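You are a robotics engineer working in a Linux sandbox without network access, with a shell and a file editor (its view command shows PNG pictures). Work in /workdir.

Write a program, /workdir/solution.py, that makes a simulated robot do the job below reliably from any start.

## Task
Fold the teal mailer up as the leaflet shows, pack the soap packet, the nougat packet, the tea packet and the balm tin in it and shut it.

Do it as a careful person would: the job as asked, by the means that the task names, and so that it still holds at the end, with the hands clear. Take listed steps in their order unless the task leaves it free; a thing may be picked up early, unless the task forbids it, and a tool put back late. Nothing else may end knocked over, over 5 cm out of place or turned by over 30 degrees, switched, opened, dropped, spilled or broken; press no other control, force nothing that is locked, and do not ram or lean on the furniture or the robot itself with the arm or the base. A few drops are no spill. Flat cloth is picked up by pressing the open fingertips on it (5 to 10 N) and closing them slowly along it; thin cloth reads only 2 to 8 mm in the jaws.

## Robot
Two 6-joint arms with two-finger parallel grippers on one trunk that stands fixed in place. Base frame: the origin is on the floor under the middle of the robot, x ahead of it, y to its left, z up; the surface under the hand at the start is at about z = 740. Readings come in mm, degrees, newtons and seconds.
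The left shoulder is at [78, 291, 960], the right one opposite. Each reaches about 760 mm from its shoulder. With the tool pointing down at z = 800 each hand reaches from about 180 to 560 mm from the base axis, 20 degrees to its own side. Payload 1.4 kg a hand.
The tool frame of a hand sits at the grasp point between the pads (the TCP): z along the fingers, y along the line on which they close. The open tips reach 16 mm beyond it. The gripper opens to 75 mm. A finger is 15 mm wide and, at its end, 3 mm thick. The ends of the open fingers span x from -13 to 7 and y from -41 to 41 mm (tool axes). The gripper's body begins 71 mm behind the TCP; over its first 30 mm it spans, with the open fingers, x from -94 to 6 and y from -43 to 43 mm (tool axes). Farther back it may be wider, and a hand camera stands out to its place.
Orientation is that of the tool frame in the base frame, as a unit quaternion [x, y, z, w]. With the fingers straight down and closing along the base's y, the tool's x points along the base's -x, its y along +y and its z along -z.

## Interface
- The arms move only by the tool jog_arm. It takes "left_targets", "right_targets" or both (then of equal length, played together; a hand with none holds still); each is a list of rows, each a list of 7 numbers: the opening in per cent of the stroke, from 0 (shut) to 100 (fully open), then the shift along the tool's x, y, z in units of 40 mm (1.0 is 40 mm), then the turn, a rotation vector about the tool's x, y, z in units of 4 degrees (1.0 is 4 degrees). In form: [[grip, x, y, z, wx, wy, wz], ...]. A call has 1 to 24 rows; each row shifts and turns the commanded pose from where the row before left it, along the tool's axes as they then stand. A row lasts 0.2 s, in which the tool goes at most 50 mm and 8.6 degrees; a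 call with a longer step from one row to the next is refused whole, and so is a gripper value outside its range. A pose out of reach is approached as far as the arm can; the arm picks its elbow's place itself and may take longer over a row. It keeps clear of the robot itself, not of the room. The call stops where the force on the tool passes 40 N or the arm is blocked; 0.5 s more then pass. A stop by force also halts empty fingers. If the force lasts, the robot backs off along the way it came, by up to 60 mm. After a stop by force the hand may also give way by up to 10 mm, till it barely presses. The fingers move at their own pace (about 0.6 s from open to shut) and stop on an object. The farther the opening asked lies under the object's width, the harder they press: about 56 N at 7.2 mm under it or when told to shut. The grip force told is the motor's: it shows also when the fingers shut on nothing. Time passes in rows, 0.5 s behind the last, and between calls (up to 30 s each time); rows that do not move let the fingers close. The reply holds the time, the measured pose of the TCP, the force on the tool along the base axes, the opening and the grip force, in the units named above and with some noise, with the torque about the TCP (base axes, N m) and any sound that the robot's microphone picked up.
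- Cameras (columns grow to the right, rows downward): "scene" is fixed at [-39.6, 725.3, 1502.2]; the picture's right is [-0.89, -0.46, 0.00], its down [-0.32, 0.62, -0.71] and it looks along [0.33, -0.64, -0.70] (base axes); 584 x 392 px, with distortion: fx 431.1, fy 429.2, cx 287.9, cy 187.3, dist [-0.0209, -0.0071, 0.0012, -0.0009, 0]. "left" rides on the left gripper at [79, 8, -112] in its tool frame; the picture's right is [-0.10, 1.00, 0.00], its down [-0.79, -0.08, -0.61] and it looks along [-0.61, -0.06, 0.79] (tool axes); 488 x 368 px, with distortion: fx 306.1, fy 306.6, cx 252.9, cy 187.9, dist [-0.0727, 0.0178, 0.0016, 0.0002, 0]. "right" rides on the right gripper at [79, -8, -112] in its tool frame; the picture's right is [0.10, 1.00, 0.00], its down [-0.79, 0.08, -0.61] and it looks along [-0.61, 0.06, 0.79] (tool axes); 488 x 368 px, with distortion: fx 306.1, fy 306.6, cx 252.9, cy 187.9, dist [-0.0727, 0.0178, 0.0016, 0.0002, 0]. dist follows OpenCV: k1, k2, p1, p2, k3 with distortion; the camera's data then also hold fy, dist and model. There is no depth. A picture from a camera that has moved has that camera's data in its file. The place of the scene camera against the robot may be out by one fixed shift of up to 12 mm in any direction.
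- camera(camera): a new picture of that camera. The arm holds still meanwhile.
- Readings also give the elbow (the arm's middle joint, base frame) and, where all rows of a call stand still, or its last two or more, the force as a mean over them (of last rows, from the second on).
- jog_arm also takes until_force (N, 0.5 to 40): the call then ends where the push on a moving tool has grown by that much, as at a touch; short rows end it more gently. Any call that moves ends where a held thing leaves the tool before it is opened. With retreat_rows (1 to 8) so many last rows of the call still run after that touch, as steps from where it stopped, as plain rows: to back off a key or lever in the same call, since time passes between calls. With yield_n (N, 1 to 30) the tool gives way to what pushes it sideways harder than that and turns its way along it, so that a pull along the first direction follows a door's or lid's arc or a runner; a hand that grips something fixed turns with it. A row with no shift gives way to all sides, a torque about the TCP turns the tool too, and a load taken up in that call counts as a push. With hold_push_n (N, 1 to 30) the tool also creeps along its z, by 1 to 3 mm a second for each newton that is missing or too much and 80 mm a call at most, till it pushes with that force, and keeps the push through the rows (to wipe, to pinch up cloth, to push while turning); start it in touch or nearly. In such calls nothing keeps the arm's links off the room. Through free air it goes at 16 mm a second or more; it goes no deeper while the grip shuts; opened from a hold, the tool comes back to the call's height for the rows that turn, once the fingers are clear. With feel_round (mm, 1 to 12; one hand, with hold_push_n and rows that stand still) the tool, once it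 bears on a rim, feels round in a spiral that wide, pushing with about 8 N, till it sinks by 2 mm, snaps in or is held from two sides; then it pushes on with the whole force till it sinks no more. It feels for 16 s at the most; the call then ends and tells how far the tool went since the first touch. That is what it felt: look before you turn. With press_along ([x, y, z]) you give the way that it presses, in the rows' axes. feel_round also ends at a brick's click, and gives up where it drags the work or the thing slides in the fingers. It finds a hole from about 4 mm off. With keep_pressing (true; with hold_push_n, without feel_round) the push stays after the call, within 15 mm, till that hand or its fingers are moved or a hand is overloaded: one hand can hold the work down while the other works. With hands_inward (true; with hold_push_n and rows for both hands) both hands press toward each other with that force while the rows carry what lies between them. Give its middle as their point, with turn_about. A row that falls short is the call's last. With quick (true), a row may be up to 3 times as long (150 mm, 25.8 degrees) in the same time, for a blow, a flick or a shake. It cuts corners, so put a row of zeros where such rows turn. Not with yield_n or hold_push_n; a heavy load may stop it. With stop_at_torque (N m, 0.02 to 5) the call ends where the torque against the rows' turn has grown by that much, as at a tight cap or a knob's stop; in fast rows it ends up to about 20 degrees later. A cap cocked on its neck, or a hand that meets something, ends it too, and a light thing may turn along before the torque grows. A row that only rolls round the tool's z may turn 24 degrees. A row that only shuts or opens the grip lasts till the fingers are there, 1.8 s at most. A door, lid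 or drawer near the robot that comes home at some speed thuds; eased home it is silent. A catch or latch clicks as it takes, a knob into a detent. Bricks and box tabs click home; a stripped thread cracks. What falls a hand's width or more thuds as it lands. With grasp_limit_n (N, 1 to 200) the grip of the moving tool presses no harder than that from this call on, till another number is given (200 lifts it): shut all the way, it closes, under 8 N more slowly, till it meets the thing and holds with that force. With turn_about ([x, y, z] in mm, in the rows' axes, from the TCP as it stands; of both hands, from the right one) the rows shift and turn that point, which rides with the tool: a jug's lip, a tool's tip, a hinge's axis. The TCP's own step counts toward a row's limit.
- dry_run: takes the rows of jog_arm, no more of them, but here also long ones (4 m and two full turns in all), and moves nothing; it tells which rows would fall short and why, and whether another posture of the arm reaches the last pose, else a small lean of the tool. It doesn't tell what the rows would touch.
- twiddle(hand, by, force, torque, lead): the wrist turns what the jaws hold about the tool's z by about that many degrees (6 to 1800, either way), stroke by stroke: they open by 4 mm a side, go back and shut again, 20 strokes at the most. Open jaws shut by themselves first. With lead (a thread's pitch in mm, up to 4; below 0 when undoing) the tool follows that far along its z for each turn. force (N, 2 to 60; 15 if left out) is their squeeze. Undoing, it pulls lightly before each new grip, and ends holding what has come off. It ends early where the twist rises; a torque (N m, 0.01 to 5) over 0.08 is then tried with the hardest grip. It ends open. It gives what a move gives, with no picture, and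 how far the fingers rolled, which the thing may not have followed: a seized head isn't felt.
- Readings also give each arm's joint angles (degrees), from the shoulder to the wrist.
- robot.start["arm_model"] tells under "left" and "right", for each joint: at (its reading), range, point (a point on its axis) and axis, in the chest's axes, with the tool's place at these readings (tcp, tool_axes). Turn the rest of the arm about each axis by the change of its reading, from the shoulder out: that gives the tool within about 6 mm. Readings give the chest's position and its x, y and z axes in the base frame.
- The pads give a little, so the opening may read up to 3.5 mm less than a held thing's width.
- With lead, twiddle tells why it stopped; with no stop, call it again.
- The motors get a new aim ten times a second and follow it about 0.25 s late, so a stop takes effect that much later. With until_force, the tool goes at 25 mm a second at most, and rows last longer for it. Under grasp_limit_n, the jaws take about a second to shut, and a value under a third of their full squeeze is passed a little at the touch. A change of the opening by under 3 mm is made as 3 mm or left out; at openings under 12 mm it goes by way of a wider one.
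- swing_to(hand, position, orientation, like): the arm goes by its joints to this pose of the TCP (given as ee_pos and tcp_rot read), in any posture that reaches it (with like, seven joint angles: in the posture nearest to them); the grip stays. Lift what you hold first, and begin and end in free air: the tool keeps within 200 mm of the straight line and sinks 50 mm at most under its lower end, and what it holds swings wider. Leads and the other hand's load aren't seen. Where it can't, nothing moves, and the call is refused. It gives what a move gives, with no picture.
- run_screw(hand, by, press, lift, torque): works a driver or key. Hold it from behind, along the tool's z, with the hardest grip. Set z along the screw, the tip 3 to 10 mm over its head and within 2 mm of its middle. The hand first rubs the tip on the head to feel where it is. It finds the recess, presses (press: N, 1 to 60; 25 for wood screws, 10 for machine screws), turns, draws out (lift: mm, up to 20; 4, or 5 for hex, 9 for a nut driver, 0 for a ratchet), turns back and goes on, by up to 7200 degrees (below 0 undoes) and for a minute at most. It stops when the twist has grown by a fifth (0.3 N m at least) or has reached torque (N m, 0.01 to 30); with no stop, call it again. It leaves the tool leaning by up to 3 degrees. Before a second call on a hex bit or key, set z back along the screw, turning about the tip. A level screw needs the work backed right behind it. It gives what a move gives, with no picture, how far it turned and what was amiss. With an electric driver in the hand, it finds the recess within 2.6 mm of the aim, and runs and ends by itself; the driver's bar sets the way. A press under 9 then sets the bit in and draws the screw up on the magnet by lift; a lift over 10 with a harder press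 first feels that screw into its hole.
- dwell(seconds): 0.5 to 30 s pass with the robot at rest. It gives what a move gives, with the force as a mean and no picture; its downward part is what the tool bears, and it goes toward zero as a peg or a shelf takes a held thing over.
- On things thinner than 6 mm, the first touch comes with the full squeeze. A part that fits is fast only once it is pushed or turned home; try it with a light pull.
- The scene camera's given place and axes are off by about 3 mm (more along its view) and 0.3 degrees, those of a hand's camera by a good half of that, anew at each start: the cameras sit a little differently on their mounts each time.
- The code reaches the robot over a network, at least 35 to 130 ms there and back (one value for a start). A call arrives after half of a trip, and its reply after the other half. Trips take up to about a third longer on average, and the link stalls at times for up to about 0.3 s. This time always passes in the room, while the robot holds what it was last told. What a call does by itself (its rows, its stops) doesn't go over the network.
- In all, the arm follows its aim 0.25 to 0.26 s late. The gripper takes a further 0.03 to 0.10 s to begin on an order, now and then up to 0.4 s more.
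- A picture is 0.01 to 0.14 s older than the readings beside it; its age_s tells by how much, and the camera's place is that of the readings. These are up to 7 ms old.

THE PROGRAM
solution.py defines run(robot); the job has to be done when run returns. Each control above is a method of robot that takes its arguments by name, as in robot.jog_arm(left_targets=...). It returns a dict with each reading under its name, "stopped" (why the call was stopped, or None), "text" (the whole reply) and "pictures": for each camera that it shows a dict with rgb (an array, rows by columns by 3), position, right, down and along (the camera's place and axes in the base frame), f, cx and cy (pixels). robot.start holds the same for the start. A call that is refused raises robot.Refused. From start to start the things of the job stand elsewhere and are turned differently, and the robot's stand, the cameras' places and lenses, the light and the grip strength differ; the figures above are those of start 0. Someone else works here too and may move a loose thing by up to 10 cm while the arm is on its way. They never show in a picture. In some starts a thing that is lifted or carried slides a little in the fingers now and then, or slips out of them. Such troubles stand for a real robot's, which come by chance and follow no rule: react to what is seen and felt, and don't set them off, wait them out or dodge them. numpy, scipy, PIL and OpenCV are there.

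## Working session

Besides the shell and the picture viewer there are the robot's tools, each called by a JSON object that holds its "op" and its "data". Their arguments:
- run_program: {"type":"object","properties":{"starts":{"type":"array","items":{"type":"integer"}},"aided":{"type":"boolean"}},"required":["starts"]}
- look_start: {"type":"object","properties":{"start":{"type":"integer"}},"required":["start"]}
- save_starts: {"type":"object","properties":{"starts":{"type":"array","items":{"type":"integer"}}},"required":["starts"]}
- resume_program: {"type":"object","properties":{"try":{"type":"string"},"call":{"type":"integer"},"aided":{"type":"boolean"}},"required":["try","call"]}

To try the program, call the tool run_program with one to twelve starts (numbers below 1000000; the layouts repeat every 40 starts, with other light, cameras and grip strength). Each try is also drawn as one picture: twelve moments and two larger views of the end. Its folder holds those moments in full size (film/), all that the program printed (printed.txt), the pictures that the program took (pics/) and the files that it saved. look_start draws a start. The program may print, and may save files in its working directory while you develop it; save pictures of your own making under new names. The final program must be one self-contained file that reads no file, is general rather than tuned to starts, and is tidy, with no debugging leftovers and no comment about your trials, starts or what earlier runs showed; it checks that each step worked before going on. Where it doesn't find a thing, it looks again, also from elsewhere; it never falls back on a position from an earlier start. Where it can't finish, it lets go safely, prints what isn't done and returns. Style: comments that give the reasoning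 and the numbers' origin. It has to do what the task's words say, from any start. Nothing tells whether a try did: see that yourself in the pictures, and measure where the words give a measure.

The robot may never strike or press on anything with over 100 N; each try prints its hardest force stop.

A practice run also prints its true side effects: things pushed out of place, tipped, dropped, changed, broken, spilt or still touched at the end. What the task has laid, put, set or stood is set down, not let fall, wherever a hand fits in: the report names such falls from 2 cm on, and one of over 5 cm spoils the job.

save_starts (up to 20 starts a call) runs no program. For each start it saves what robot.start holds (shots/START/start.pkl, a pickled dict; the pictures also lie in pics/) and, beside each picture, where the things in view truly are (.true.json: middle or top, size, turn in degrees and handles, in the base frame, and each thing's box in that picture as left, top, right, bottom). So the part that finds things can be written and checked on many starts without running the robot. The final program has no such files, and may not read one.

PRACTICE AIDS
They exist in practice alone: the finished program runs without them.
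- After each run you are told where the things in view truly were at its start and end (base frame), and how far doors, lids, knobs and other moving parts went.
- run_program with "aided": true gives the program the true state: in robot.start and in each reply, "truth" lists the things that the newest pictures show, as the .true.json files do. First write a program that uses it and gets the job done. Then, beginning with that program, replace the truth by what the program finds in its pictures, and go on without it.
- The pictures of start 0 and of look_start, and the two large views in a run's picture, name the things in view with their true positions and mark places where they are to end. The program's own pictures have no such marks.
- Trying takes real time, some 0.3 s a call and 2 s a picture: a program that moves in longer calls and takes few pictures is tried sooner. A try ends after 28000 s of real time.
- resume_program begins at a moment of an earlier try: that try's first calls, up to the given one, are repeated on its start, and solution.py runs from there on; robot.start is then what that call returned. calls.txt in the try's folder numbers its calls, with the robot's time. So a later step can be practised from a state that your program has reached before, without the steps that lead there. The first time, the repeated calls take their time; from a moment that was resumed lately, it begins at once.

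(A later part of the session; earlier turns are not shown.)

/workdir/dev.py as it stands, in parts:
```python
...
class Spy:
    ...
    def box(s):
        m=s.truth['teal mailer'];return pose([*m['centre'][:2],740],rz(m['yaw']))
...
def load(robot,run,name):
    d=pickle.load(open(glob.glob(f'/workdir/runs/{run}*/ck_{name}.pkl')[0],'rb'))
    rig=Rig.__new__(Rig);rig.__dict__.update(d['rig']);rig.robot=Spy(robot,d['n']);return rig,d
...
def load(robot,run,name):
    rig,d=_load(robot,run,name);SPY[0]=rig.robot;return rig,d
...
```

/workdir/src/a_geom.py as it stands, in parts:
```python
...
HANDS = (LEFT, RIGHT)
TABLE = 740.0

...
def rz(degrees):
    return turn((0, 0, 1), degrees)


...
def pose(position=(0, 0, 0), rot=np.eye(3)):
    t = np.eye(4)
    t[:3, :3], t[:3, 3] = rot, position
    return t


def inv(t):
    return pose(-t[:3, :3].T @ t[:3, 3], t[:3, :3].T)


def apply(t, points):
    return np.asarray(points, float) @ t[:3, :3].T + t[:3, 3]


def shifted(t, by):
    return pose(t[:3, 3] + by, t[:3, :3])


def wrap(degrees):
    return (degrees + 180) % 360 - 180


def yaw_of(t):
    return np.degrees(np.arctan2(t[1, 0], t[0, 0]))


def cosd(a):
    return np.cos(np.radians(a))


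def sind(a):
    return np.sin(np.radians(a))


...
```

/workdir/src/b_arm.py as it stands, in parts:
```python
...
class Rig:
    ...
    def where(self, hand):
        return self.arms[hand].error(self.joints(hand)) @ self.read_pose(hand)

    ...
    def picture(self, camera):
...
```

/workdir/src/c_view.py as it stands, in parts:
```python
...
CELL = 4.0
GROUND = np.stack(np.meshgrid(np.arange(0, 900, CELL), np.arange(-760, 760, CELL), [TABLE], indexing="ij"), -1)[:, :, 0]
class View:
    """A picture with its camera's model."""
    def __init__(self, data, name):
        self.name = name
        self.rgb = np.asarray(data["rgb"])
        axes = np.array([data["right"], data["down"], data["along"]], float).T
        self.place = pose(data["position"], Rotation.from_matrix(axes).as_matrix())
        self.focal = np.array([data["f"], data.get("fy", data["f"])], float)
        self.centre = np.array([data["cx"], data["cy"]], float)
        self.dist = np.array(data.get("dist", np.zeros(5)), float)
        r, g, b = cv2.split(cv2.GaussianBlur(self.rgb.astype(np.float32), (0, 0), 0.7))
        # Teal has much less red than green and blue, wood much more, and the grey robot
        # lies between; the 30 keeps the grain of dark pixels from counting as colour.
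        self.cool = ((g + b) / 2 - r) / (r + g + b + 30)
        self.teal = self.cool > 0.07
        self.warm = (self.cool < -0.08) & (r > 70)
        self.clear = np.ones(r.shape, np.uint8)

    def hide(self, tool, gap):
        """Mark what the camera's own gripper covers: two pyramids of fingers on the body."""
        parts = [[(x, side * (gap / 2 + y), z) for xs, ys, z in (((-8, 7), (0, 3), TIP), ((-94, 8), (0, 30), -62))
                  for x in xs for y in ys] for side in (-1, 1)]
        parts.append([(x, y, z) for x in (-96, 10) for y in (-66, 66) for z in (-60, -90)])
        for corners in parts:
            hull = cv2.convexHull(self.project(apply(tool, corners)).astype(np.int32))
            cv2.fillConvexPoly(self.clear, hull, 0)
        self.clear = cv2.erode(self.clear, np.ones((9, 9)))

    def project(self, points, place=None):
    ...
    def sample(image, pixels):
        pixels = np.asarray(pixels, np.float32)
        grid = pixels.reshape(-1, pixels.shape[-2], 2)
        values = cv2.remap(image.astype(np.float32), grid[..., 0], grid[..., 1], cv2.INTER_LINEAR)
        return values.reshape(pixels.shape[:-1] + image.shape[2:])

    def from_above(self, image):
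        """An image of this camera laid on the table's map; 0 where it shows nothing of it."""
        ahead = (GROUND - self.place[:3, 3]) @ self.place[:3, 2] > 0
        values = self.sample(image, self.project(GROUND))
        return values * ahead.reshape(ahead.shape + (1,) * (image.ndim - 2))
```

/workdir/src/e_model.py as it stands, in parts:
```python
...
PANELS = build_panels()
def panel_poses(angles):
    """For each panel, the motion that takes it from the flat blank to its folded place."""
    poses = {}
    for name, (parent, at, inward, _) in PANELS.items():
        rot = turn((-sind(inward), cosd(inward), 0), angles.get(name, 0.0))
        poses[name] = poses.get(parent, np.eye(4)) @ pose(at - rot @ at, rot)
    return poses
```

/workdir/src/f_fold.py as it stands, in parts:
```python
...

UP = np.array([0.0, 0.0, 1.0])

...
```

View /workdir/v/a.png

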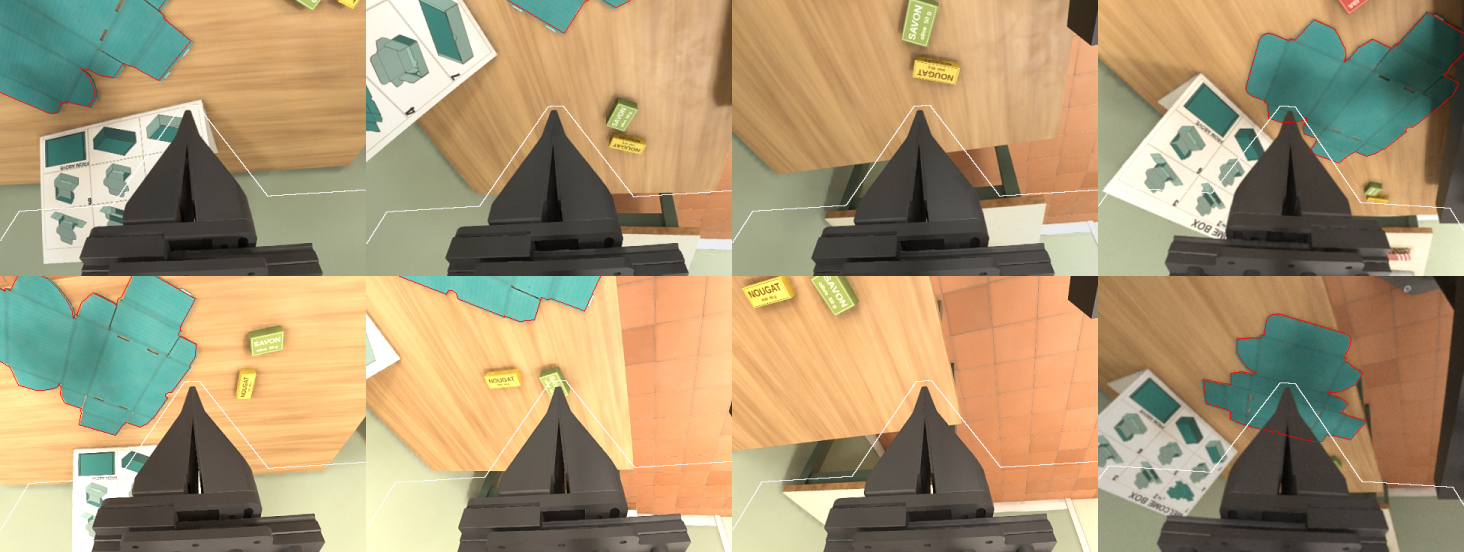

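```bash
cd /workdir && python - <<'E'
s=open('src/c_view.py').read()
i=s.index('        parts = [[(x, side');j=s.index('        for corners in parts')
s=s[:i]+'''        sections = (((-8, 7), 3, TIP), ((-50, 7), 20, -25), ((-94, 8), 30, -62))
        parts = [[(x, side * (gap / 2 + y), z) for xs, thick, z in sections for x in xs for y in (0, thick)]
                 for side in (-1, 1)]
        parts.append([(x, y, z) for x in (-96, 8) for y in (-46, 46) for z in (-68, -90)])
'''+s[j:]
s=s.replace('''        self.clear = np.ones(r.shape, np.uint8)
''','''        self.hue, self.vivid, self.bright = cv2.split(cv2.cvtColor(cv2.merge([r, g, b]), cv2.COLOR_RGB2HSV))
        self.clear = np.ones(r.shape, np.uint8)
''')
s=s.replace('''    def from_above(self, image):
        """An image of this camera laid on the table's map; 0 where it shows nothing of it."""
        ahead = (GROUND - self.place[:3, 3]) @ self.place[:3, 2] > 0
        values = self.sample(image, self.project(GROUND))
        return values * ahead.reshape(ahead.shape + (1,) * (image.ndim - 2))
''','''    def from_above(self, image, height=0.0):
        """An image of this camera laid on the table's map; 0 where it shows nothing of it."""
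        ahead = (GROUND - self.place[:3, 3]) @ self.place[:3, 2] > 0
        return self.sample(image * self.clear, self.project(GROUND + (0, 0, height))) * ahead

    def cover(self, solids):
        """The mask of what these convex solids, each given by its corners, cover in the picture."""
        mask = np.zeros(self.clear.shape, np.uint8)
        pixels = np.round(self.project(np.vstack(solids)) * 8).astype(np.int32)
        for corners in np.split(pixels, np.cumsum([len(s) for s in solids[:-1]], dtype=int)):
            cv2.fillConvexPoly(mask, cv2.convexHull(corners), 1, shift=3)
        return mask


class Silhouette:
    """Fits a model to pictures by the pixels that it covers: each pixel votes for or against being covered."""

    def __init__(self, views, votes, solids_of):
        self.views, self.solids_of = views, solids_of
        self.votes = [(vote * view.clear).astype(np.float32) for view, vote in zip(views, votes)]

    def score(self, x):
        solids = self.solids_of(x)
        return sum(float(np.vdot(vote, view.cover(solids).astype(np.float32)))
                   for view, vote in zip(self.views, self.votes))

    def agreement(self, x):
        """The mean vote of the covered pixels, and their number."""
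        solids = self.solids_of(x)
        count = sum(int((view.cover(solids) & view.clear).sum()) for view in self.views)
        return self.score(x) / max(count, 1), count

    def climb(self, x, steps, scales, cost=lambda x: 0.0):
        """Step along each parameter for as long as that gains, with ever finer steps."""
        x = np.array(x, float)
        best = self.score(x) - cost(x)
        for scale in scales:
            for _ in range(8):
                before = best
                for step in np.diag(steps)[np.nonzero(steps)] * scale:
                    for way in (step, -step):
                        moved = False
                        while (value := self.score(x + way) - cost(x + way)) > best:
                            x, best, moved = x + way, value, True
                        if moved:
                            break
                if best == before:
                    break
        return x, best
''')
s=s.replace('''        for corners in parts:
            hull = cv2.convexHull(self.project(apply(tool, corners)).astype(np.int32))
            cv2.fillConvexPoly(self.clear, hull, 0)
        self.clear = cv2.erode(self.clear, np.ones((9, 9)))
''','''        self.clear = cv2.erode(1 - self.cover([apply(tool, corners) for corners in parts]), np.ones((9, 9)))
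''')
open('src/c_view.py','w').write(s)
s=open('src/e_model.py').read()
s+='''

SLABS = {name: np.array([(x, y, z) for x, y in panel[3] for z in (0, CARD)]) for name, panel in PANELS.items()}
HINGES = list(PANELS)[1:]


def flat_pose(x, y, yaw):
    return pose((x, y, TABLE), rz(yaw))


def fit_mailer(views, box, expected, doubtful=()):
    """The mailer's pose and its creases' angles from its silhouette, and how well that agrees with the
    pictures. Doubtful creases are searched over their whole range; an angle that makes no difference
    to the silhouette stays as expected."""
    def solids_of(x):
        place = flat_pose(*x[:3])
        return [apply(place @ motion, SLABS[name]) for name, motion in panel_poses(dict(zip(HINGES, x[3:]))).items()]

    def cost(x):
        # A degree off the expected angle has to gain 2 pixels; no crease bends backward.
        return 2.0 * np.abs(x - prior)[3:].sum() + 100 * np.maximum(-3 - x[3:], 0).sum()

    fit = Silhouette(views, [np.clip((v.cool - 0.02) / 0.07, -1, 1) for v in views], solids_of)
    prior = np.r_[box[:2, 3], yaw_of(box), [expected.get(name, 0.0) for name in HINGES]]
    whole_body = np.r_[4, 4, 1.5, np.zeros(len(HINGES))]
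    x, _ = fit.climb(prior, whole_body, (8, 3, 1))
    for name in list(doubtful) * 2:
        trials = np.tile(x, (14, 1))
        trials[1:, 3 + HINGES.index(name)] = np.arange(0, 130, 10)
        x = max(trials, key=lambda t: fit.score(t) - cost(t))
        x, _ = fit.climb(x, whole_body, (1,))
    x, _ = fit.climb(x, np.r_[2, 2, 0.6, np.full(len(HINGES), 3.0)], (2, 1, 0.4), cost)
    return flat_pose(*x[:3]), dict(zip(HINGES, x[3:])), fit.agreement(x)[0]
'''
open('src/e_model.py','w').write(s)
E
cat > src/ea_table.py <<'E'
# ------------------------------------------------- the table and the things

def cell_of(points):
    index = np.round((np.asarray(points, float)[..., :2] - GROUND[0, 0, :2]) / CELL).astype(int)
    return tuple(np.moveaxis(np.clip(index, 0, np.array(GROUND.shape[:2]) - 1), -1, 0))


def largest_part(mask):
    count, labels, stats, _ = cv2.connectedComponentsWithStats(mask.astype(np.uint8))
    return labels == 1 + np.argmax(stats[1:, cv2.CC_STAT_AREA]) if count > 1 else np.zeros(mask.shape, bool)


def convex(mask):
    filled = np.zeros(mask.shape, np.uint8)
    if mask.any():
        cv2.fillConvexPoly(filled, cv2.convexHull(cv2.findNonZero(mask.astype(np.uint8))), 1)
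    return filled > 0


class Table:
    """Where the table's top is free to work on, and the hue of its wood in each hand's camera."""

    def __init__(self, views, middle):
        beside = (np.linalg.norm(GROUND - middle, axis=-1) < 380) & (GROUND[..., 0] > middle[0] - 80)
        self.hue = {hand: float(np.median(np.concatenate(
            [v.from_above(v.hue)[beside & (v.from_above(v.warm & (v.vivid > 0.3)) > 0.99)]
             for v in views if v.name == hand]))) for hand in HANDS}
        seen = sum(v.from_above(np.ones(v.clear.shape)) for v in views)
        wood = sum(v.from_above(self.wood(v)) for v in views) > np.maximum(0.5, 0.4 * seen)
        wood = cv2.morphologyEx(wood.astype(np.uint8), cv2.MORPH_OPEN, np.ones((7, 7)))
        # The blank may part the wood in two, and may overhang the edge, so the top is the wood's hull.
        blank = sum(v.from_above(v.teal) for v in views) > 0.5
        top = convex(largest_part(cv2.dilate(wood | blank, np.ones((7, 7)))) & (wood > 0))
        paper = sum(v.from_above((v.vivid < 0.25) & (v.bright > 110)) for v in views) > np.maximum(0.5, 0.3 * seen)
        paper &= top & (wood == 0) & (GROUND[..., 0] > middle[0]) & (np.abs(GROUND[..., 1] - middle[1]) < 420)
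        self.leaflet = convex(largest_part(cv2.morphologyEx(paper.astype(np.uint8), cv2.MORPH_CLOSE, np.ones((5, 5)))))
        self.top = top
        self.to_edge = CELL * cv2.distanceTransform(np.pad(top, 1).astype(np.uint8), cv2.DIST_L2, 5)[1:-1, 1:-1]
        self.to_leaflet = CELL * cv2.distanceTransform((~self.leaflet).astype(np.uint8), cv2.DIST_L2, 5)
        ahead = np.abs(GROUND[..., 1]) < 250
        self.near = GROUND[..., 0][top & ahead].min()
        self.far = GROUND[..., 0][self.leaflet].min(initial=GROUND[..., 0][top].max())

    def tint(self, view):
        """Hue in degrees from that of the wood, which takes out most of a camera's colour cast."""
        return wrap(view.hue - self.hue[view.name])

    def wood(self, view):
        # The floor's tiles are some 12 degrees redder than the wood.
        return (np.abs(self.tint(view) - 1) < 7) & (view.vivid > 0.2) & (view.bright > 40)


class Thing:
    """One of the things to pack: an upright prism of one colour with white or dark print on it."""

    def __init__(self, name, size, tints, vivid, round_=False):
        self.name, self.size, self.tints, self.vivid, self.round = name, size, tints, vivid, round_
        half = np.array(size[:2]) / 2
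        angles = np.arange(0, 360, 22.5)
        self.outline = half * (np.c_[cosd(angles), sind(angles)] if round_ else [(1, 1), (-1, 1), (-1, -1), (1, -1)])
        self.corners = np.array([(x, y, z) for x, y in self.outline for z in (0, size[2])])
        self.place = None

    def colour(self, table, view):
        low, high = self.tints
        return ((table.tint(view) - low) % 360 < high - low) & (view.vivid > self.vivid) & (view.bright > 35)

    def spot(self, table, views, within):
        """The cell of the table's map, among those `within`, where most of its colour is seen."""
        votes = sum(v.from_above(self.colour(table, v), self.size[2] / 2) for v in views) * within
        _, most, _, (column, row) = cv2.minMaxLoc(cv2.GaussianBlur(votes.astype(np.float32), (0, 0), 4))
        return GROUND[row, column] if most > 0.05 else None

    def fit(self, table, views, guess, floor=0.0):
        """Its pose near a guess, or None if the pictures don't show it there."""
        def votes(view):
            own, white = self.colour(table, view), (view.vivid < 0.3) & (view.bright > 90)
            return np.where(own, 1.0, np.where(white & ~view.teal, 1.0 if self.round else 0.2, -1.0))

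        def solids_of(x):
            return [apply(shifted(flat_pose(*x), UP * floor), self.corners)]

        fit = Silhouette(views, [votes(v) for v in views], solids_of)
        steps = (1, 1, 0 if self.round else 1.5)
        starts = [fit.climb((*guess[:2], yaw), steps, (8, 4)) for yaw in ((0,) if self.round else (0, 45, 90, 135))]
        x, _ = fit.climb(max(starts, key=lambda s: s[1])[0], steps, (2, 1, 0.4))
        agreement, pixels = fit.agreement(x)
        self.quality = agreement, pixels
        return flat_pose(*x) if agreement > 0.35 and pixels > 250 else None


def things_to_pack():
    """Sizes in mm, and the range of tints and the least saturation of each one's colour."""
    return [Thing("soap packet", (58, 40, 22), (28, 85), 0.25), Thing("nougat packet", (72, 30, 20), (9, 28), 0.5),
            Thing("tea packet", (60, 44, 22), (-45, -18), 0.42), Thing("balm tin", (45, 45, 22), (200, 300), 0.2, True)]
E
sed -i 's/^UP = np.array(\[0.0, 0.0, 1.0\])$//' src/f_fold.py && sed -i 's/^TABLE = 740.0$/TABLE = 740.0\nUP = np.array([0.0, 0.0, 1.0])/' src/a_geom.py
cat >> dev.py <<'E'
def renew(v,gap=0,rig=None):
    d=dict(rgb=v.rgb,right=v.place[:3,0],down=v.place[:3,1],along=v.place[:3,2],position=v.place[:3,3],f=v.focal[0],fy=v.focal[1],cx=v.centre[0],cy=v.centre[1],dist=v.dist)
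    w=View(d,v.name)
    if v.name in HANDS: w.hide(v.place@inv(v.seat),gap)
    return w
E
cat > t11.py <<'E'
from dev import *
import json
ims=[]
for s in (0,7,13,14,18):
    d=pickle.load(open(f'runs/078_start{s}/views.pkl','rb'));V=[renew(v) for v in d['V'][:8]];B=d['B']
    t0=time.time();T=Table(V,apply(B,(0,55,0)));t1=time.time()
    b,a,q=fit_mailer(V[6:8],shifted(B,(60,-50,0)),{});t2=time.time()
    tr=d['truth'];off=B[:2,3]-tr['teal mailer']['centre'][:2]
    print(s,T.hue,T.near,T.far,'box',b[:2,3]-B[:2,3],round(yaw_of(b)-yaw_of(B),1),{k:round(v) for k,v in a.items() if abs(v)>2},round(q,2),'t %.1f %.1f'%(t1-t0,t2-t1),'off',off)
    im=(sum(np.dstack([v.from_above(v.rgb[...,c]) for c in (2,1,0)]) for v in V)/np.maximum(1,sum(v.from_above(np.ones(v.clear.shape)) for v in V))[...,None]).astype(np.uint8)
    for m,c in((T.top,(255,255,255)),(T.leaflet,(255,0,0))): im[cv2.morphologyEx(m.astype(np.uint8),cv2.MORPH_GRADIENT,np.ones((2,2)))>0]=c
    for th in things_to_pack():
        p=th.spot(T,V,T.top&~T.leaflet);P=None if p is None else th.fit(T,V,p);t=tr.get(th.name)
        print('   ',th.name,None if P is None else (P[:2,3]-t['centre'][:2] if t else P[:2,3],round((yaw_of(P)-t['yaw']+90)%180-90) if t else 0),np.round(getattr(th,'quality',0),2)*[100,1])
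    ims.append(im[::-1,::-1])
cv2.imwrite('v/a.png',np.vstack([np.hstack(ims[:3]),np.hstack(ims[3:]+[0*im])]))
E
python t11.py
```

```text
0 {'left': 32.45009231567383, 'right': 32.18080139160156} 92.0 548.0 box [2.  1.2] 0.0 {'front': -3, 'back': -3, 'tuck': 2, 'left front ear': -3, 'right front ear': -3, 'left back ear': -3, 'right back ear': -3, 'left outer': -3, 'right outer': -3, 'right wing': -3} 0.95 t 0.3 0.2 off [-10.6   0.5]
    soap packet (array([-5.6,  1.4]), 4) [  59. 4262.]
    nougat packet (array([-3. ,  4.4]), 0) [  43. 3592.]
    tea packet (array([-11.,   0.]), 0) [  38. 4164.]
    balm tin (array([-11.,  -6.]), -84) [  75. 2894.]
7 {'left': 32.2569465637207, 'right': 32.299442291259766} 212.0 664.0 box [2.  1.2] 0.6 {'front': -3, 'back': -3, 'lid': 3, 'tuck': -3, 'right front ear': -3, 'left back ear': -3, 'right outer': -3, 'right top': 7, 'right wing': -3} 0.95 t 0.2 0.3 off [-9.9 -6.4]
    soap packet (array([-3., -5.]), -10) [  56. 3098.]
    nougat packet (array([-2.4, -4. ]), -2) [  62. 4453.]
    tea packet (array([-12.6,  -9. ]), -1) [  43. 5323.]
    balm tin (array([-12.,  -6.]), -29) [  77. 1881.]
13 {'left': 31.933460235595703, 'right': 31.07769012451172} 220.0 644.0 box [0. 0.] -0.2 {'front': -3, 'lid': -6, 'tuck': 9, 'left front ear': -3, 'right front ear': -3, 'left back ear': -3, 'left outer': -3, 'right outer': -3, 'left inner': -3, 'left wing': -3} 0.95 t 0.2 0.2 off [-6.4 -1.1]
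    soap packet (array([-3.6,  2.8]), 0) [  39. 3926.]
    nougat packet (array([ 0.8, -1. ]), -2) [  64. 4767.]
    tea packet None [  34. 5076.]
    balm tin None [  30. 2513.]
14 {'left': 34.00653839111328, 'right': 31.82551383972168} 320.0 800.0 box [2. 0.] 0.0 {'front': -3, 'left front ear': -3, 'left back ear': 4, 'right back ear': -3, 'left outer': -3, 'right outer': -3, 'left inner': 3, 'right wing': -3} 0.94 t 0.3 0.2 off [-2.9 -0.6]
    soap packet None [  21. 4321.]
    nougat packet None [  21. 4732.]
    tea packet None [  33. 4827.]
    balm tin (array([-2.4,  3. ]), 47) [  60. 2622.]
18 {'left': 32.40981674194336, 'right': 30.82681655883789} 308.0 764.0 box [0.8 3.6] 0.0 {'lid': -3, 'tuck': 3, 'right front ear': -3, 'left back ear': -3, 'right back ear': -3, 'right outer': -3} 0.96 t 0.3 0.2 off [-2.9 10.6]
    soap packet (array([-9., 13.]), 3) [  60. 4152.]
    nougat packet (array([-11.4,  16. ]), 1) [  73. 5047.]
    tea packet (array([12.4, 14. ]), 5) [  40. 3254.]
    balm tin (array([7. , 9.6]), 87) [  91. 3376.]
```

View /workdir/v/a.png

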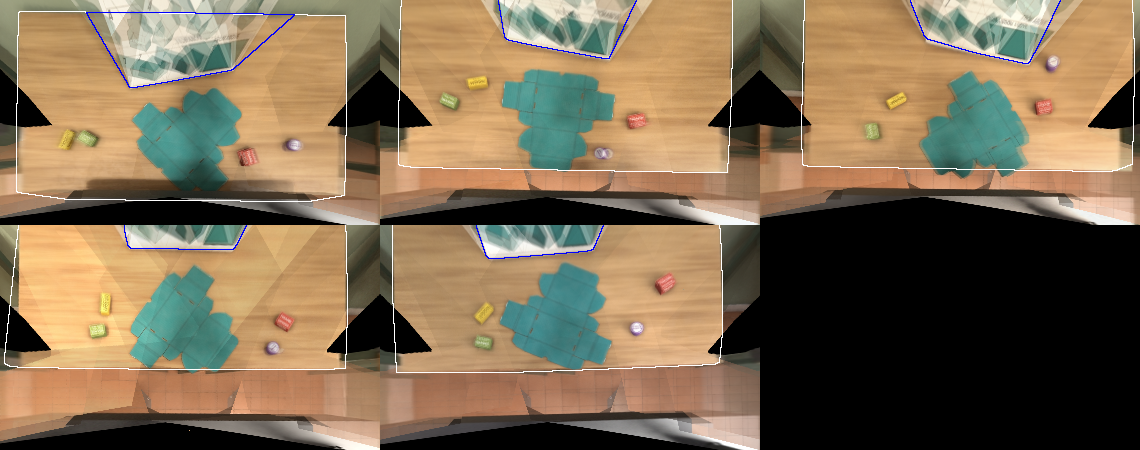

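```bash
cd /workdir; ls; wc -l src/*.py dev.py chk.py; cat src/a_geom.py src/b_arm.py
```

```text
__pycache__
cal0.pkl
cal0.py
cal1.py
cam.py
chk.py
coll.npy
collset.pkl
dev.py
dry.pkl
exp.py
fit0.py
fitbody.py
fitcoll.py
fitcoll2.py
geo0.py
kin.py
last.sh
lay.py
lib.py
mont.py
pics
rect.py
runs
shots
solution.py
src
start0
stiff.py
t1.py
t10.py
t11.py
t2.py
t3.py
t4.py
t5.py
t6.py
t7.py
t8.py
t9.py
tr.py
truepose.npy
two.py
v
  102 src/a_geom.py
  317 src/b_arm.py
  110 src/c_view.py
  133 src/d_blank.py
   80 src/e_model.py
   95 src/ea_table.py
  156 src/f_fold.py
  206 src/g_walls.py
  119 src/h_lid.py
   63 src/j_job.py
  104 dev.py
  135 chk.py
 1620 total
import re

import numpy as np
import cv2
from scipy.optimize import least_squares
from scipy.spatial.transform import Rotation

LEFT, RIGHT = "left", "right"
HANDS = (LEFT, RIGHT)
TABLE = 740.0
UP = np.array([0.0, 0.0, 1.0])


class Trouble(Exception):
    """A step could not be done, or did not hold."""


# ---------------------------------------------------------------- geometry

def unit(v):
    v = np.asarray(v, float)
    return v / np.linalg.norm(v)


def turn(axis, degrees):
    """Rotation matrix about a unit axis."""
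    x, y, z = axis
    k = np.array([[0, -z, y], [z, 0, -x], [-y, x, 0.0]])
    a = np.radians(degrees)
    return np.eye(3) + np.sin(a) * k + (1 - np.cos(a)) * k @ k


def rx(degrees):
    return turn((1, 0, 0), degrees)


def ry(degrees):
    return turn((0, 1, 0), degrees)


def rz(degrees):
    return turn((0, 0, 1), degrees)


def from_rotvec(degrees):
    angle = np.linalg.norm(degrees)
    return turn(np.asarray(degrees) / angle, angle) if angle > 1e-9 else np.eye(3)


def rotvec(rot):
    return np.degrees(cv2.Rodrigues(np.ascontiguousarray(rot))[0].ravel())


def pose(position=(0, 0, 0), rot=np.eye(3)):
    t = np.eye(4)
    t[:3, :3], t[:3, 3] = rot, position
    return t


def inv(t):
    return pose(-t[:3, :3].T @ t[:3, 3], t[:3, :3].T)


def apply(t, points):
    return np.asarray(points, float) @ t[:3, :3].T + t[:3, 3]


def shifted(t, by):
    return pose(t[:3, 3] + by, t[:3, :3])


def wrap(degrees):
    return (degrees + 180) % 360 - 180


def yaw_of(t):
    return np.degrees(np.arctan2(t[1, 0], t[0, 0]))


def cosd(a):
    return np.cos(np.radians(a))


def sind(a):
    return np.sin(np.radians(a))


def blend(a, b, share):
    """The pose that share of the way from a to b."""
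    spin = rotvec(a[:3, :3].T @ b[:3, :3])
    return pose(a[:3, 3] + share * (b[:3, 3] - a[:3, 3]), a[:3, :3] @ from_rotvec(spin * share))


def apart(a, b):
    """Distance (mm) and angle (degrees) between two poses."""
    return np.linalg.norm(a[:3, 3] - b[:3, 3]), np.linalg.norm(rotvec(a[:3, :3].T @ b[:3, :3]))


def hand_down(heading, lean=0.0, toward=0.0):
    """Tool axes with the fingers down and the gripper's back (its -x) facing `heading`;
    then the fingertips are swung by `lean` degrees to the direction `toward`."""
    return turn((sind(toward), -cosd(toward), 0), lean) @ rz(heading) @ np.diag([-1.0, 1, -1])
# -------------------------------------------------------------------- arms

JOINTS = [0, 1, 3, 4, 5, 6]     # the third of the seven listed joints is a fixed dummy
TIP = 16.0                      # the fingertips reach this far beyond the TCP
STROKE = 75.0
# Degrees by which each joint yields per N m of gravity load without its motor
# noticing, and rough link masses (kg) for that load; both fitted to camera measurements.
SAG = np.array([0.0, 0.06, 0.12, 0.7, 0.5, 0.0])
MASSES = (1.2, 1.0, 0.45, 0.4, 0.9)
# The motors hold their aim like springs (N m per radian, from force against lag).
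STIFFNESS = np.array([80.0, 80.0, 80.0, 11.0, 10.0, 10.0])
FLEX = 0.6                      # mm a newton by which links and gears give unseen by the motors
# Corners of the gripper's body and the hand camera (tool frame). They must keep out of the
# plate that carries the arms, which with the robot's own margin reaches to x = 188.
HULL = np.array([(x, y, z) for x in (-94, 6) for y in (-43, 43) for z in (-71, -101)] + [(95, 0, -112)]
                + [(-44 + x, y, -170) for x, y in ((34, 0), (-34, 0), (0, 34), (0, -34))], float)
PLATE_FRONT, PLATE_BOTTOM, PLATE_TOP = 188.0, 790.0, 905.0


class Arm:
    """Kinematics of one arm, with the joint offsets that separate its readings from the truth."""

    def __init__(self, start, hand):
        model = start["arm_model"][hand]
        chest = np.array(start["chest position"], float)
        self.hand = hand
        self.side = 1 if hand == LEFT else -1
        self.rest = np.array(model["at"], float)[JOINTS]
        self.low, self.high = np.array(model["range"], float)[JOINTS].T
        self.points = np.array(model["point"], float)[JOINTS] + chest
        self.axes = np.array([unit(a) for a in np.array(model["axis"])[JOINTS]])
        tool = Rotation.from_matrix(np.array(model["tool_axes"]).T).as_matrix()
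        self.tool = pose(np.array(model["tcp"]) + chest, tool)
        self.offsets = np.zeros(6)
        self.mount = np.eye(4)      # error of the camera's seat on the hand

    def chain(self, q):
        """Tool pose, and a point and the axis of each joint, at joint angles q."""
        rot, shift = np.eye(3), np.zeros(3)
        points, axes = np.empty((6, 3)), np.empty((6, 3))
        for i in range(6):
            points[i], axes[i] = rot @ self.points[i] + shift, rot @ self.axes[i]
            rot = rot @ turn(self.axes[i], q[i] - self.rest[i])
            shift = points[i] - rot @ self.points[i]
        return pose(shift, rot) @ self.tool, points, axes

    def forward(self, q):
        return self.chain(q)[0]

    def solve(self, target, q):
        """Joint angles nearest to q for a tool pose, and the miss in mm (1 degree counts 3.5 mm)."""
        q = np.array(q, float)
        for _ in range(40):
            tool, points, axes = self.chain(q)
            spin = np.radians(rotvec(target[:3, :3] @ tool[:3, :3].T))
            miss = np.r_[target[:3, 3] - tool[:3, 3], 200 * spin]
            if np.linalg.norm(miss) < 0.05:
                break
            jac = np.vstack([np.cross(axes, tool[:3, 3] - points).T, 200 * axes.T])
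            step = np.degrees(np.linalg.solve(jac.T @ jac + 25 * np.eye(6), jac.T @ miss))
            q = np.clip(q + step * min(1, 20 / np.abs(step).max()), self.low, self.high)
        return q, np.linalg.norm(miss)

    def sag(self, q):
        tool, points, axes = self.chain(q)
        centres = [(points[1] + points[2]) / 2, (points[2] + points[3]) / 2, points[3], points[4],
                   apply(tool, (-40, 0, -110))]
        torque = np.zeros(6)
        for centre, mass, carried_by in zip(centres, MASSES, (2, 3, 3, 4, 6)):
            moment = np.cross(centre - points[:carried_by], (0, 0, -9.81e-3 * mass))
            torque[:carried_by] += (moment * axes[:carried_by]).sum(1)
        return SAG * torque

    def error(self, q):
        """The rigid motion that takes the pose read at q to the true one."""
        return self.forward(q + self.offsets + self.sag(q)) @ inv(self.forward(q))

    def give(self, q, push):
        """Degrees by which the joints lag their aim while the tool exerts `push`: a force in the
        base frame, at the fingertips or at the place along the jaws' line that a fourth number gives."""
        tool, points, axes = self.chain(q)
        at = apply(tool, (0, push[3] if len(push) > 3 else 0, TIP))
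        torque = np.cross(axes, at - points) @ push[:3] / 1000
        return np.degrees(torque / STIFFNESS)

    def command_for(self, target, q, push=None):
        """The pose to ask for so that the tool truly comes to `target` and pushes there with the
        force `push`; the joint angles asked; the miss."""
        bias = self.offsets + self.sag(q)
        true_q, miss = self.solve(target, q + bias)
        q = true_q - self.offsets - self.sag(true_q - bias)
        if push is not None:
            q = q + self.give(q, push)
        return self.forward(q), q, miss

    def posture(self, target):
        """Joint angles for a true pose, whatever the arm's present ones; None if out of reach."""
        bearing = np.degrees(np.arctan2(target[1, 3] - self.points[0, 1], target[0, 3] - self.points[0, 0]))
        for roll in (0, -80, 80):
            _, q, miss = self.command_for(target, np.array([-bearing, 40, 85, 45, 90, roll]))
            if miss < 0.5:
                return q
        return None

    def margin(self, q):
        """Degrees left to the nearest joint limit. The elbow is straight at 14, not at its limit."""
        return min((q - self.low).min(), (self.high - q).min(), q[2] - 24)


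class Rig:
    """The robot's controls in terms of true tool poses."""

    carrying = False
    clicks = 0

    def __init__(self, robot):
        self.robot = robot
        self.reading = robot.start
        self.arms = {h: Arm(robot.start, h) for h in HANDS}
        self.command = {h: self.read_pose(h) for h in HANDS}
        self.opening = {h: self.reading[h + "_opening"] for h in HANDS}
        self.aim = {h: self.where(h) for h in HANDS}

    def read_pose(self, hand):
        rot = Rotation.from_quat(self.reading[hand + "_tcp_rot"]).as_matrix()
        return pose(self.reading[hand + "_ee_pos"], rot)

    def joints(self, hand):
        return np.array(self.reading[hand + "_joint angles"], float)[JOINTS]

    def where(self, hand):
        return self.arms[hand].error(self.joints(hand)) @ self.read_pose(hand)

    def force(self, hand):
        return np.array(self.reading[hand + "_force"], float)

    def gap(self, hand):
        return self.reading[hand + "_opening"]

    @staticmethod
    def steps(first, waypoints, pace=40.0, spin=7.5):
        """One pose a row along straight legs; a row may take 50 mm and 8.6 degrees at the most."""
        rows = []
        for point in waypoints:
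            distance, angle = apart(first, point)
            count = max(1, int(np.ceil(max(distance / pace, angle / spin) - 1e-6)))
            rows += [blend(first, point, (i + 1) / count) for i in range(count)]
            first = point
        return rows

    def trace(self, hand, rows, q=None, pushes=None):
        """Commands and joint angles for true poses, or None where the arm can't follow them."""
        arm = self.arms[hand]
        q = self.joints(hand) if q is None else q
        commands, angles = [], []
        for i, row in enumerate(rows):
            command, q, miss = arm.command_for(row, q, None if pushes is None else pushes[min(i, len(pushes) - 1)])
            x, _, z = apply(command, HULL).T
            if miss > 0.5 or arm.margin(q) < 0.5 or ((x < PLATE_FRONT) & (z > PLATE_BOTTOM) & (z < PLATE_TOP)).any():
                return None
            commands.append(command)
            angles.append(q)
        return commands, angles

    def play(self, paths, openings=None, pushes=None, **options):
        """Run true poses, one a row, for one hand or both. False if the call was stopped."""
        count = max(len(p) for p in paths.values())
        plan = {}
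        for hand, path in paths.items():
            path = list(path) + [path[-1]] * (count - len(path))
            traced = self.trace(hand, path, pushes=(pushes or {}).get(hand))
            if traced is None:
                raise Trouble(f"the {hand} arm can't reach where it has to go")
            gaps = list(np.atleast_1d((openings or {}).get(hand, self.opening[hand])))
            plan[hand] = list(zip(path, traced[0], gaps + [gaps[-1]] * (count - len(gaps))))
        done = 0
        while done < count:
            rows, ends, command = {hand: [] for hand in plan}, [], dict(self.command)
            for i in range(done, count):
                # A change of push moves the command too, which can make a row longer than allowed.
                parts = max(len(self.steps(command[h], [plan[h][i][1]], 49, 8.4)) for h in plan)
                if len(ends) + parts > 24:
                    break
                ends += [i] * parts
                for hand in plan:
                    marks = [blend(command[hand], plan[hand][i][1], k / parts) for k in range(parts + 1)]
                    for a, b in zip(marks, marks[1:]):
                        step = inv(a) @ b
                        rows[hand].append([float(np.clip(100 * plan[hand][i][2] / STROKE, 0, 100)),
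                                           *(step[:3, 3] / 40).tolist(), *(rotvec(step[:3, :3]) / 4).tolist()])
                    command[hand] = marks[-1]
            self.reading = self.robot.jog_arm(**{h + "_targets": r for h, r in rows.items()}, **options)
            self.clicks += sum(line.count("click") for line in self.reading["text"].splitlines() if "heard" in line)
            done = ends[-1] + 1
            for hand in plan:
                self.aim[hand], self.command[hand], self.opening[hand] = plan[hand][done - 1]
            why = self.reading["stopped"] or ""
            if why or "out of reach" in self.reading["text"]:
                # A springy flap that touches both fingers and gives way counts as a lost hold.
                row = re.search(r"row (\d+)", why)
                harmless = row and "left the tool" in why and not self.carrying
                # A stop sets the commands of both hands back to poses that aren't told.
                for hand in sorted(HANDS, key=lambda h: h in plan):
                    if hand in plan or not harmless:
                        self.command[hand], self.aim[hand] = self.read_pose(hand), self.where(hand)
                    self.restate(hand)
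                if not harmless:
                    return False
                done = max(ends[min(int(row[1]), len(ends)) - 1], ends[0] + (ends[0] < count - 1))
        return True

    def restate(self, hand):
        command = self.command[hand]
        self.reading = self.robot.swing_to(hand=hand, position=command[:3, 3].tolist(),
                                           orientation=Rotation.from_matrix(command[:3, :3]).as_quat().tolist(),
                                           like=list(self.reading[hand + "_joint angles"]))
        note('   restated', hand, self.reading['time'], self.force(hand), self.reading['stopped'])

    def move(self, hand, *waypoints, pace=40.0, spin=7.5, opening=None, **options):
        rows = self.steps(self.aim[hand], waypoints, pace, spin)
        return self.play({hand: rows}, None if opening is None else {hand: opening}, **options)

    def ease(self, hand, waypoints, pushes=None):
        """The least joint margin along these poses; -1 if the arm can't take them all."""
        q = self.arms[hand].posture(waypoints[0])
        traced = None if q is None else self.trace(hand, waypoints, q, pushes)
        return -1 if traced is None else min(self.arms[hand].margin(q) for q in traced[1])

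    def route(self, hand, goal):
        """Rows to a pose in free air. The position goes straight, but the turn follows the joints,
        since the shortest turn may lie beyond the wrist's range."""
        arm, start = self.arms[hand], self.aim[hand]
        first, last = self.joints(hand), arm.posture(goal)
        if last is None:
            raise Trouble(f"the {hand} arm can't reach where it has to go")
        count = int(max(np.abs(last - first).max() / 6.5, apart(start, goal)[0] / 36, apart(start, goal)[1] / 6.5)) + 1
        shares = np.arange(1, count + 1) / count
        swung = [arm.error(q) @ arm.forward(q) for q in first + shares[:, None] * (last - first)]
        straight = [pose(blend(start, goal, s)[:3, 3], t[:3, :3]) for s, t in zip(shares, swung)]
        if self.trace(hand, straight) is not None:
            return straight
        return [shifted(t, (0, 0, max(0, s[2, 3] - t[2, 3]))) for s, t in zip(straight, swung)]

    def travel(self, goals, openings=None):
        if not self.play({h: self.route(h, goal) for h, goal in goals.items()}, openings):
            raise Trouble("an arm was stopped on its way")

    def settle(self, hand, target, rounds=2, most=25.0):
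        """Make up for the lag that friction and load leave between the aim and the hand."""
        for _ in range(rounds):
            lag = apply(target, (0, 0, TIP)) - apply(self.where(hand), (0, 0, TIP))
            lead = self.aim[hand][:3, 3] + lag - target[:3, 3]
            if np.linalg.norm(lag) < 1.2 or np.linalg.norm(lead) > most:
                break
            self.play({hand: [shifted(self.aim[hand], lag)] * 2})

    def drive(self, hand, marks, force, most, jaw=0.0):
        """Go through close (pose, direction) marks against a flap that resists along those directions.
        The arm gives 2 to 11 mm a newton, so each step is led by the force that the last lag showed."""
        arm, tip = self.arms[hand], (0, jaw, TIP)
        for mark, way in list(marks) + [marks[-1]]:
            for _ in range(5):
                push, target = force * way, shifted(mark, way * force * FLEX)
                if not self.play({hand: self.steps(self.aim[hand], [target], 12)}, pushes={hand: [(*push, jaw)]}):
                    raise Trouble("a flap is stuck")
                q = self.joints(hand)
                soft = apply(arm.forward(q + arm.give(q, (*way, jaw))), tip) - apply(arm.forward(q), tip) + FLEX * way
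                lag = apply(target, tip) - apply(self.where(hand), tip)
                if DEBUG: note('d%.1f' % force, *lag.round().astype(int), end=' ')
                force = float(np.clip(force + lag @ soft / (soft @ soft + 2), 0, most))
                if lag @ way < 6:
                    break
            else:
                break
        return push

    def track(self, hand, marks, most=45.0):
        """Go through close (pose, opening) marks under a load whose direction isn't known:
        the lag that is left at each mark is added to the lead of the next aim."""
        lead = np.zeros(3)
        for mark, opening in marks:
            for _ in range(4):
                rows = self.steps(self.aim[hand], [shifted(mark, lead)], 8, 4)
                if not self.play({hand: rows}, {hand: np.linspace(self.opening[hand], opening, len(rows) + 1)[1:]}):
                    raise Trouble("a flap is stuck")
                lag = apply(mark, (0, 0, TIP)) - apply(self.where(hand), (0, 0, TIP))
                if DEBUG: note('t', *lag.round().astype(int), end=' ')
                lead = lead + 0.9 * lag
                lead *= most / max(most, np.linalg.norm(lead))
                if np.linalg.norm(lag) < 4.5:
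                    break
            if DEBUG: note('lead', lead.round())

    def back_off(self, hand, waypoints, push, pace=15.0):
        """Leave a loaded pose, dropping the push over the first rows."""
        rows = self.steps(self.aim[hand], waypoints, pace)
        self.play({hand: rows}, pushes={hand: [push * share for share in (0.75, 0.5, 0.25, 0)]})

    def move_both(self, waypoints, pace=40.0, spin=7.5, openings=None):
        return self.play({h: self.steps(self.aim[h], w, pace, spin) for h, w in waypoints.items()}, openings)

    def grip(self, hand, opening, **options):
        return self.play({hand: [self.aim[hand]]}, {hand: opening}, **options)

    def picture(self, camera):
        view = View(self.robot.camera(camera=camera)["pictures"][camera], camera)
        if camera in HANDS:
            view.q, view.tool = self.joints(camera), self.read_pose(camera)
            view.seat = inv(view.tool) @ view.place
            view.place = self.where(camera) @ view.seat @ self.arms[camera].mount
            view.hide(self.where(camera), self.gap(camera))
        return view

    def look(self, hand):
        """A hand's picture once the arm has come to rest, as a picture is older than the readings."""
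        self.reading = self.robot.dwell(seconds=0.5)
        return self.picture(hand)
```

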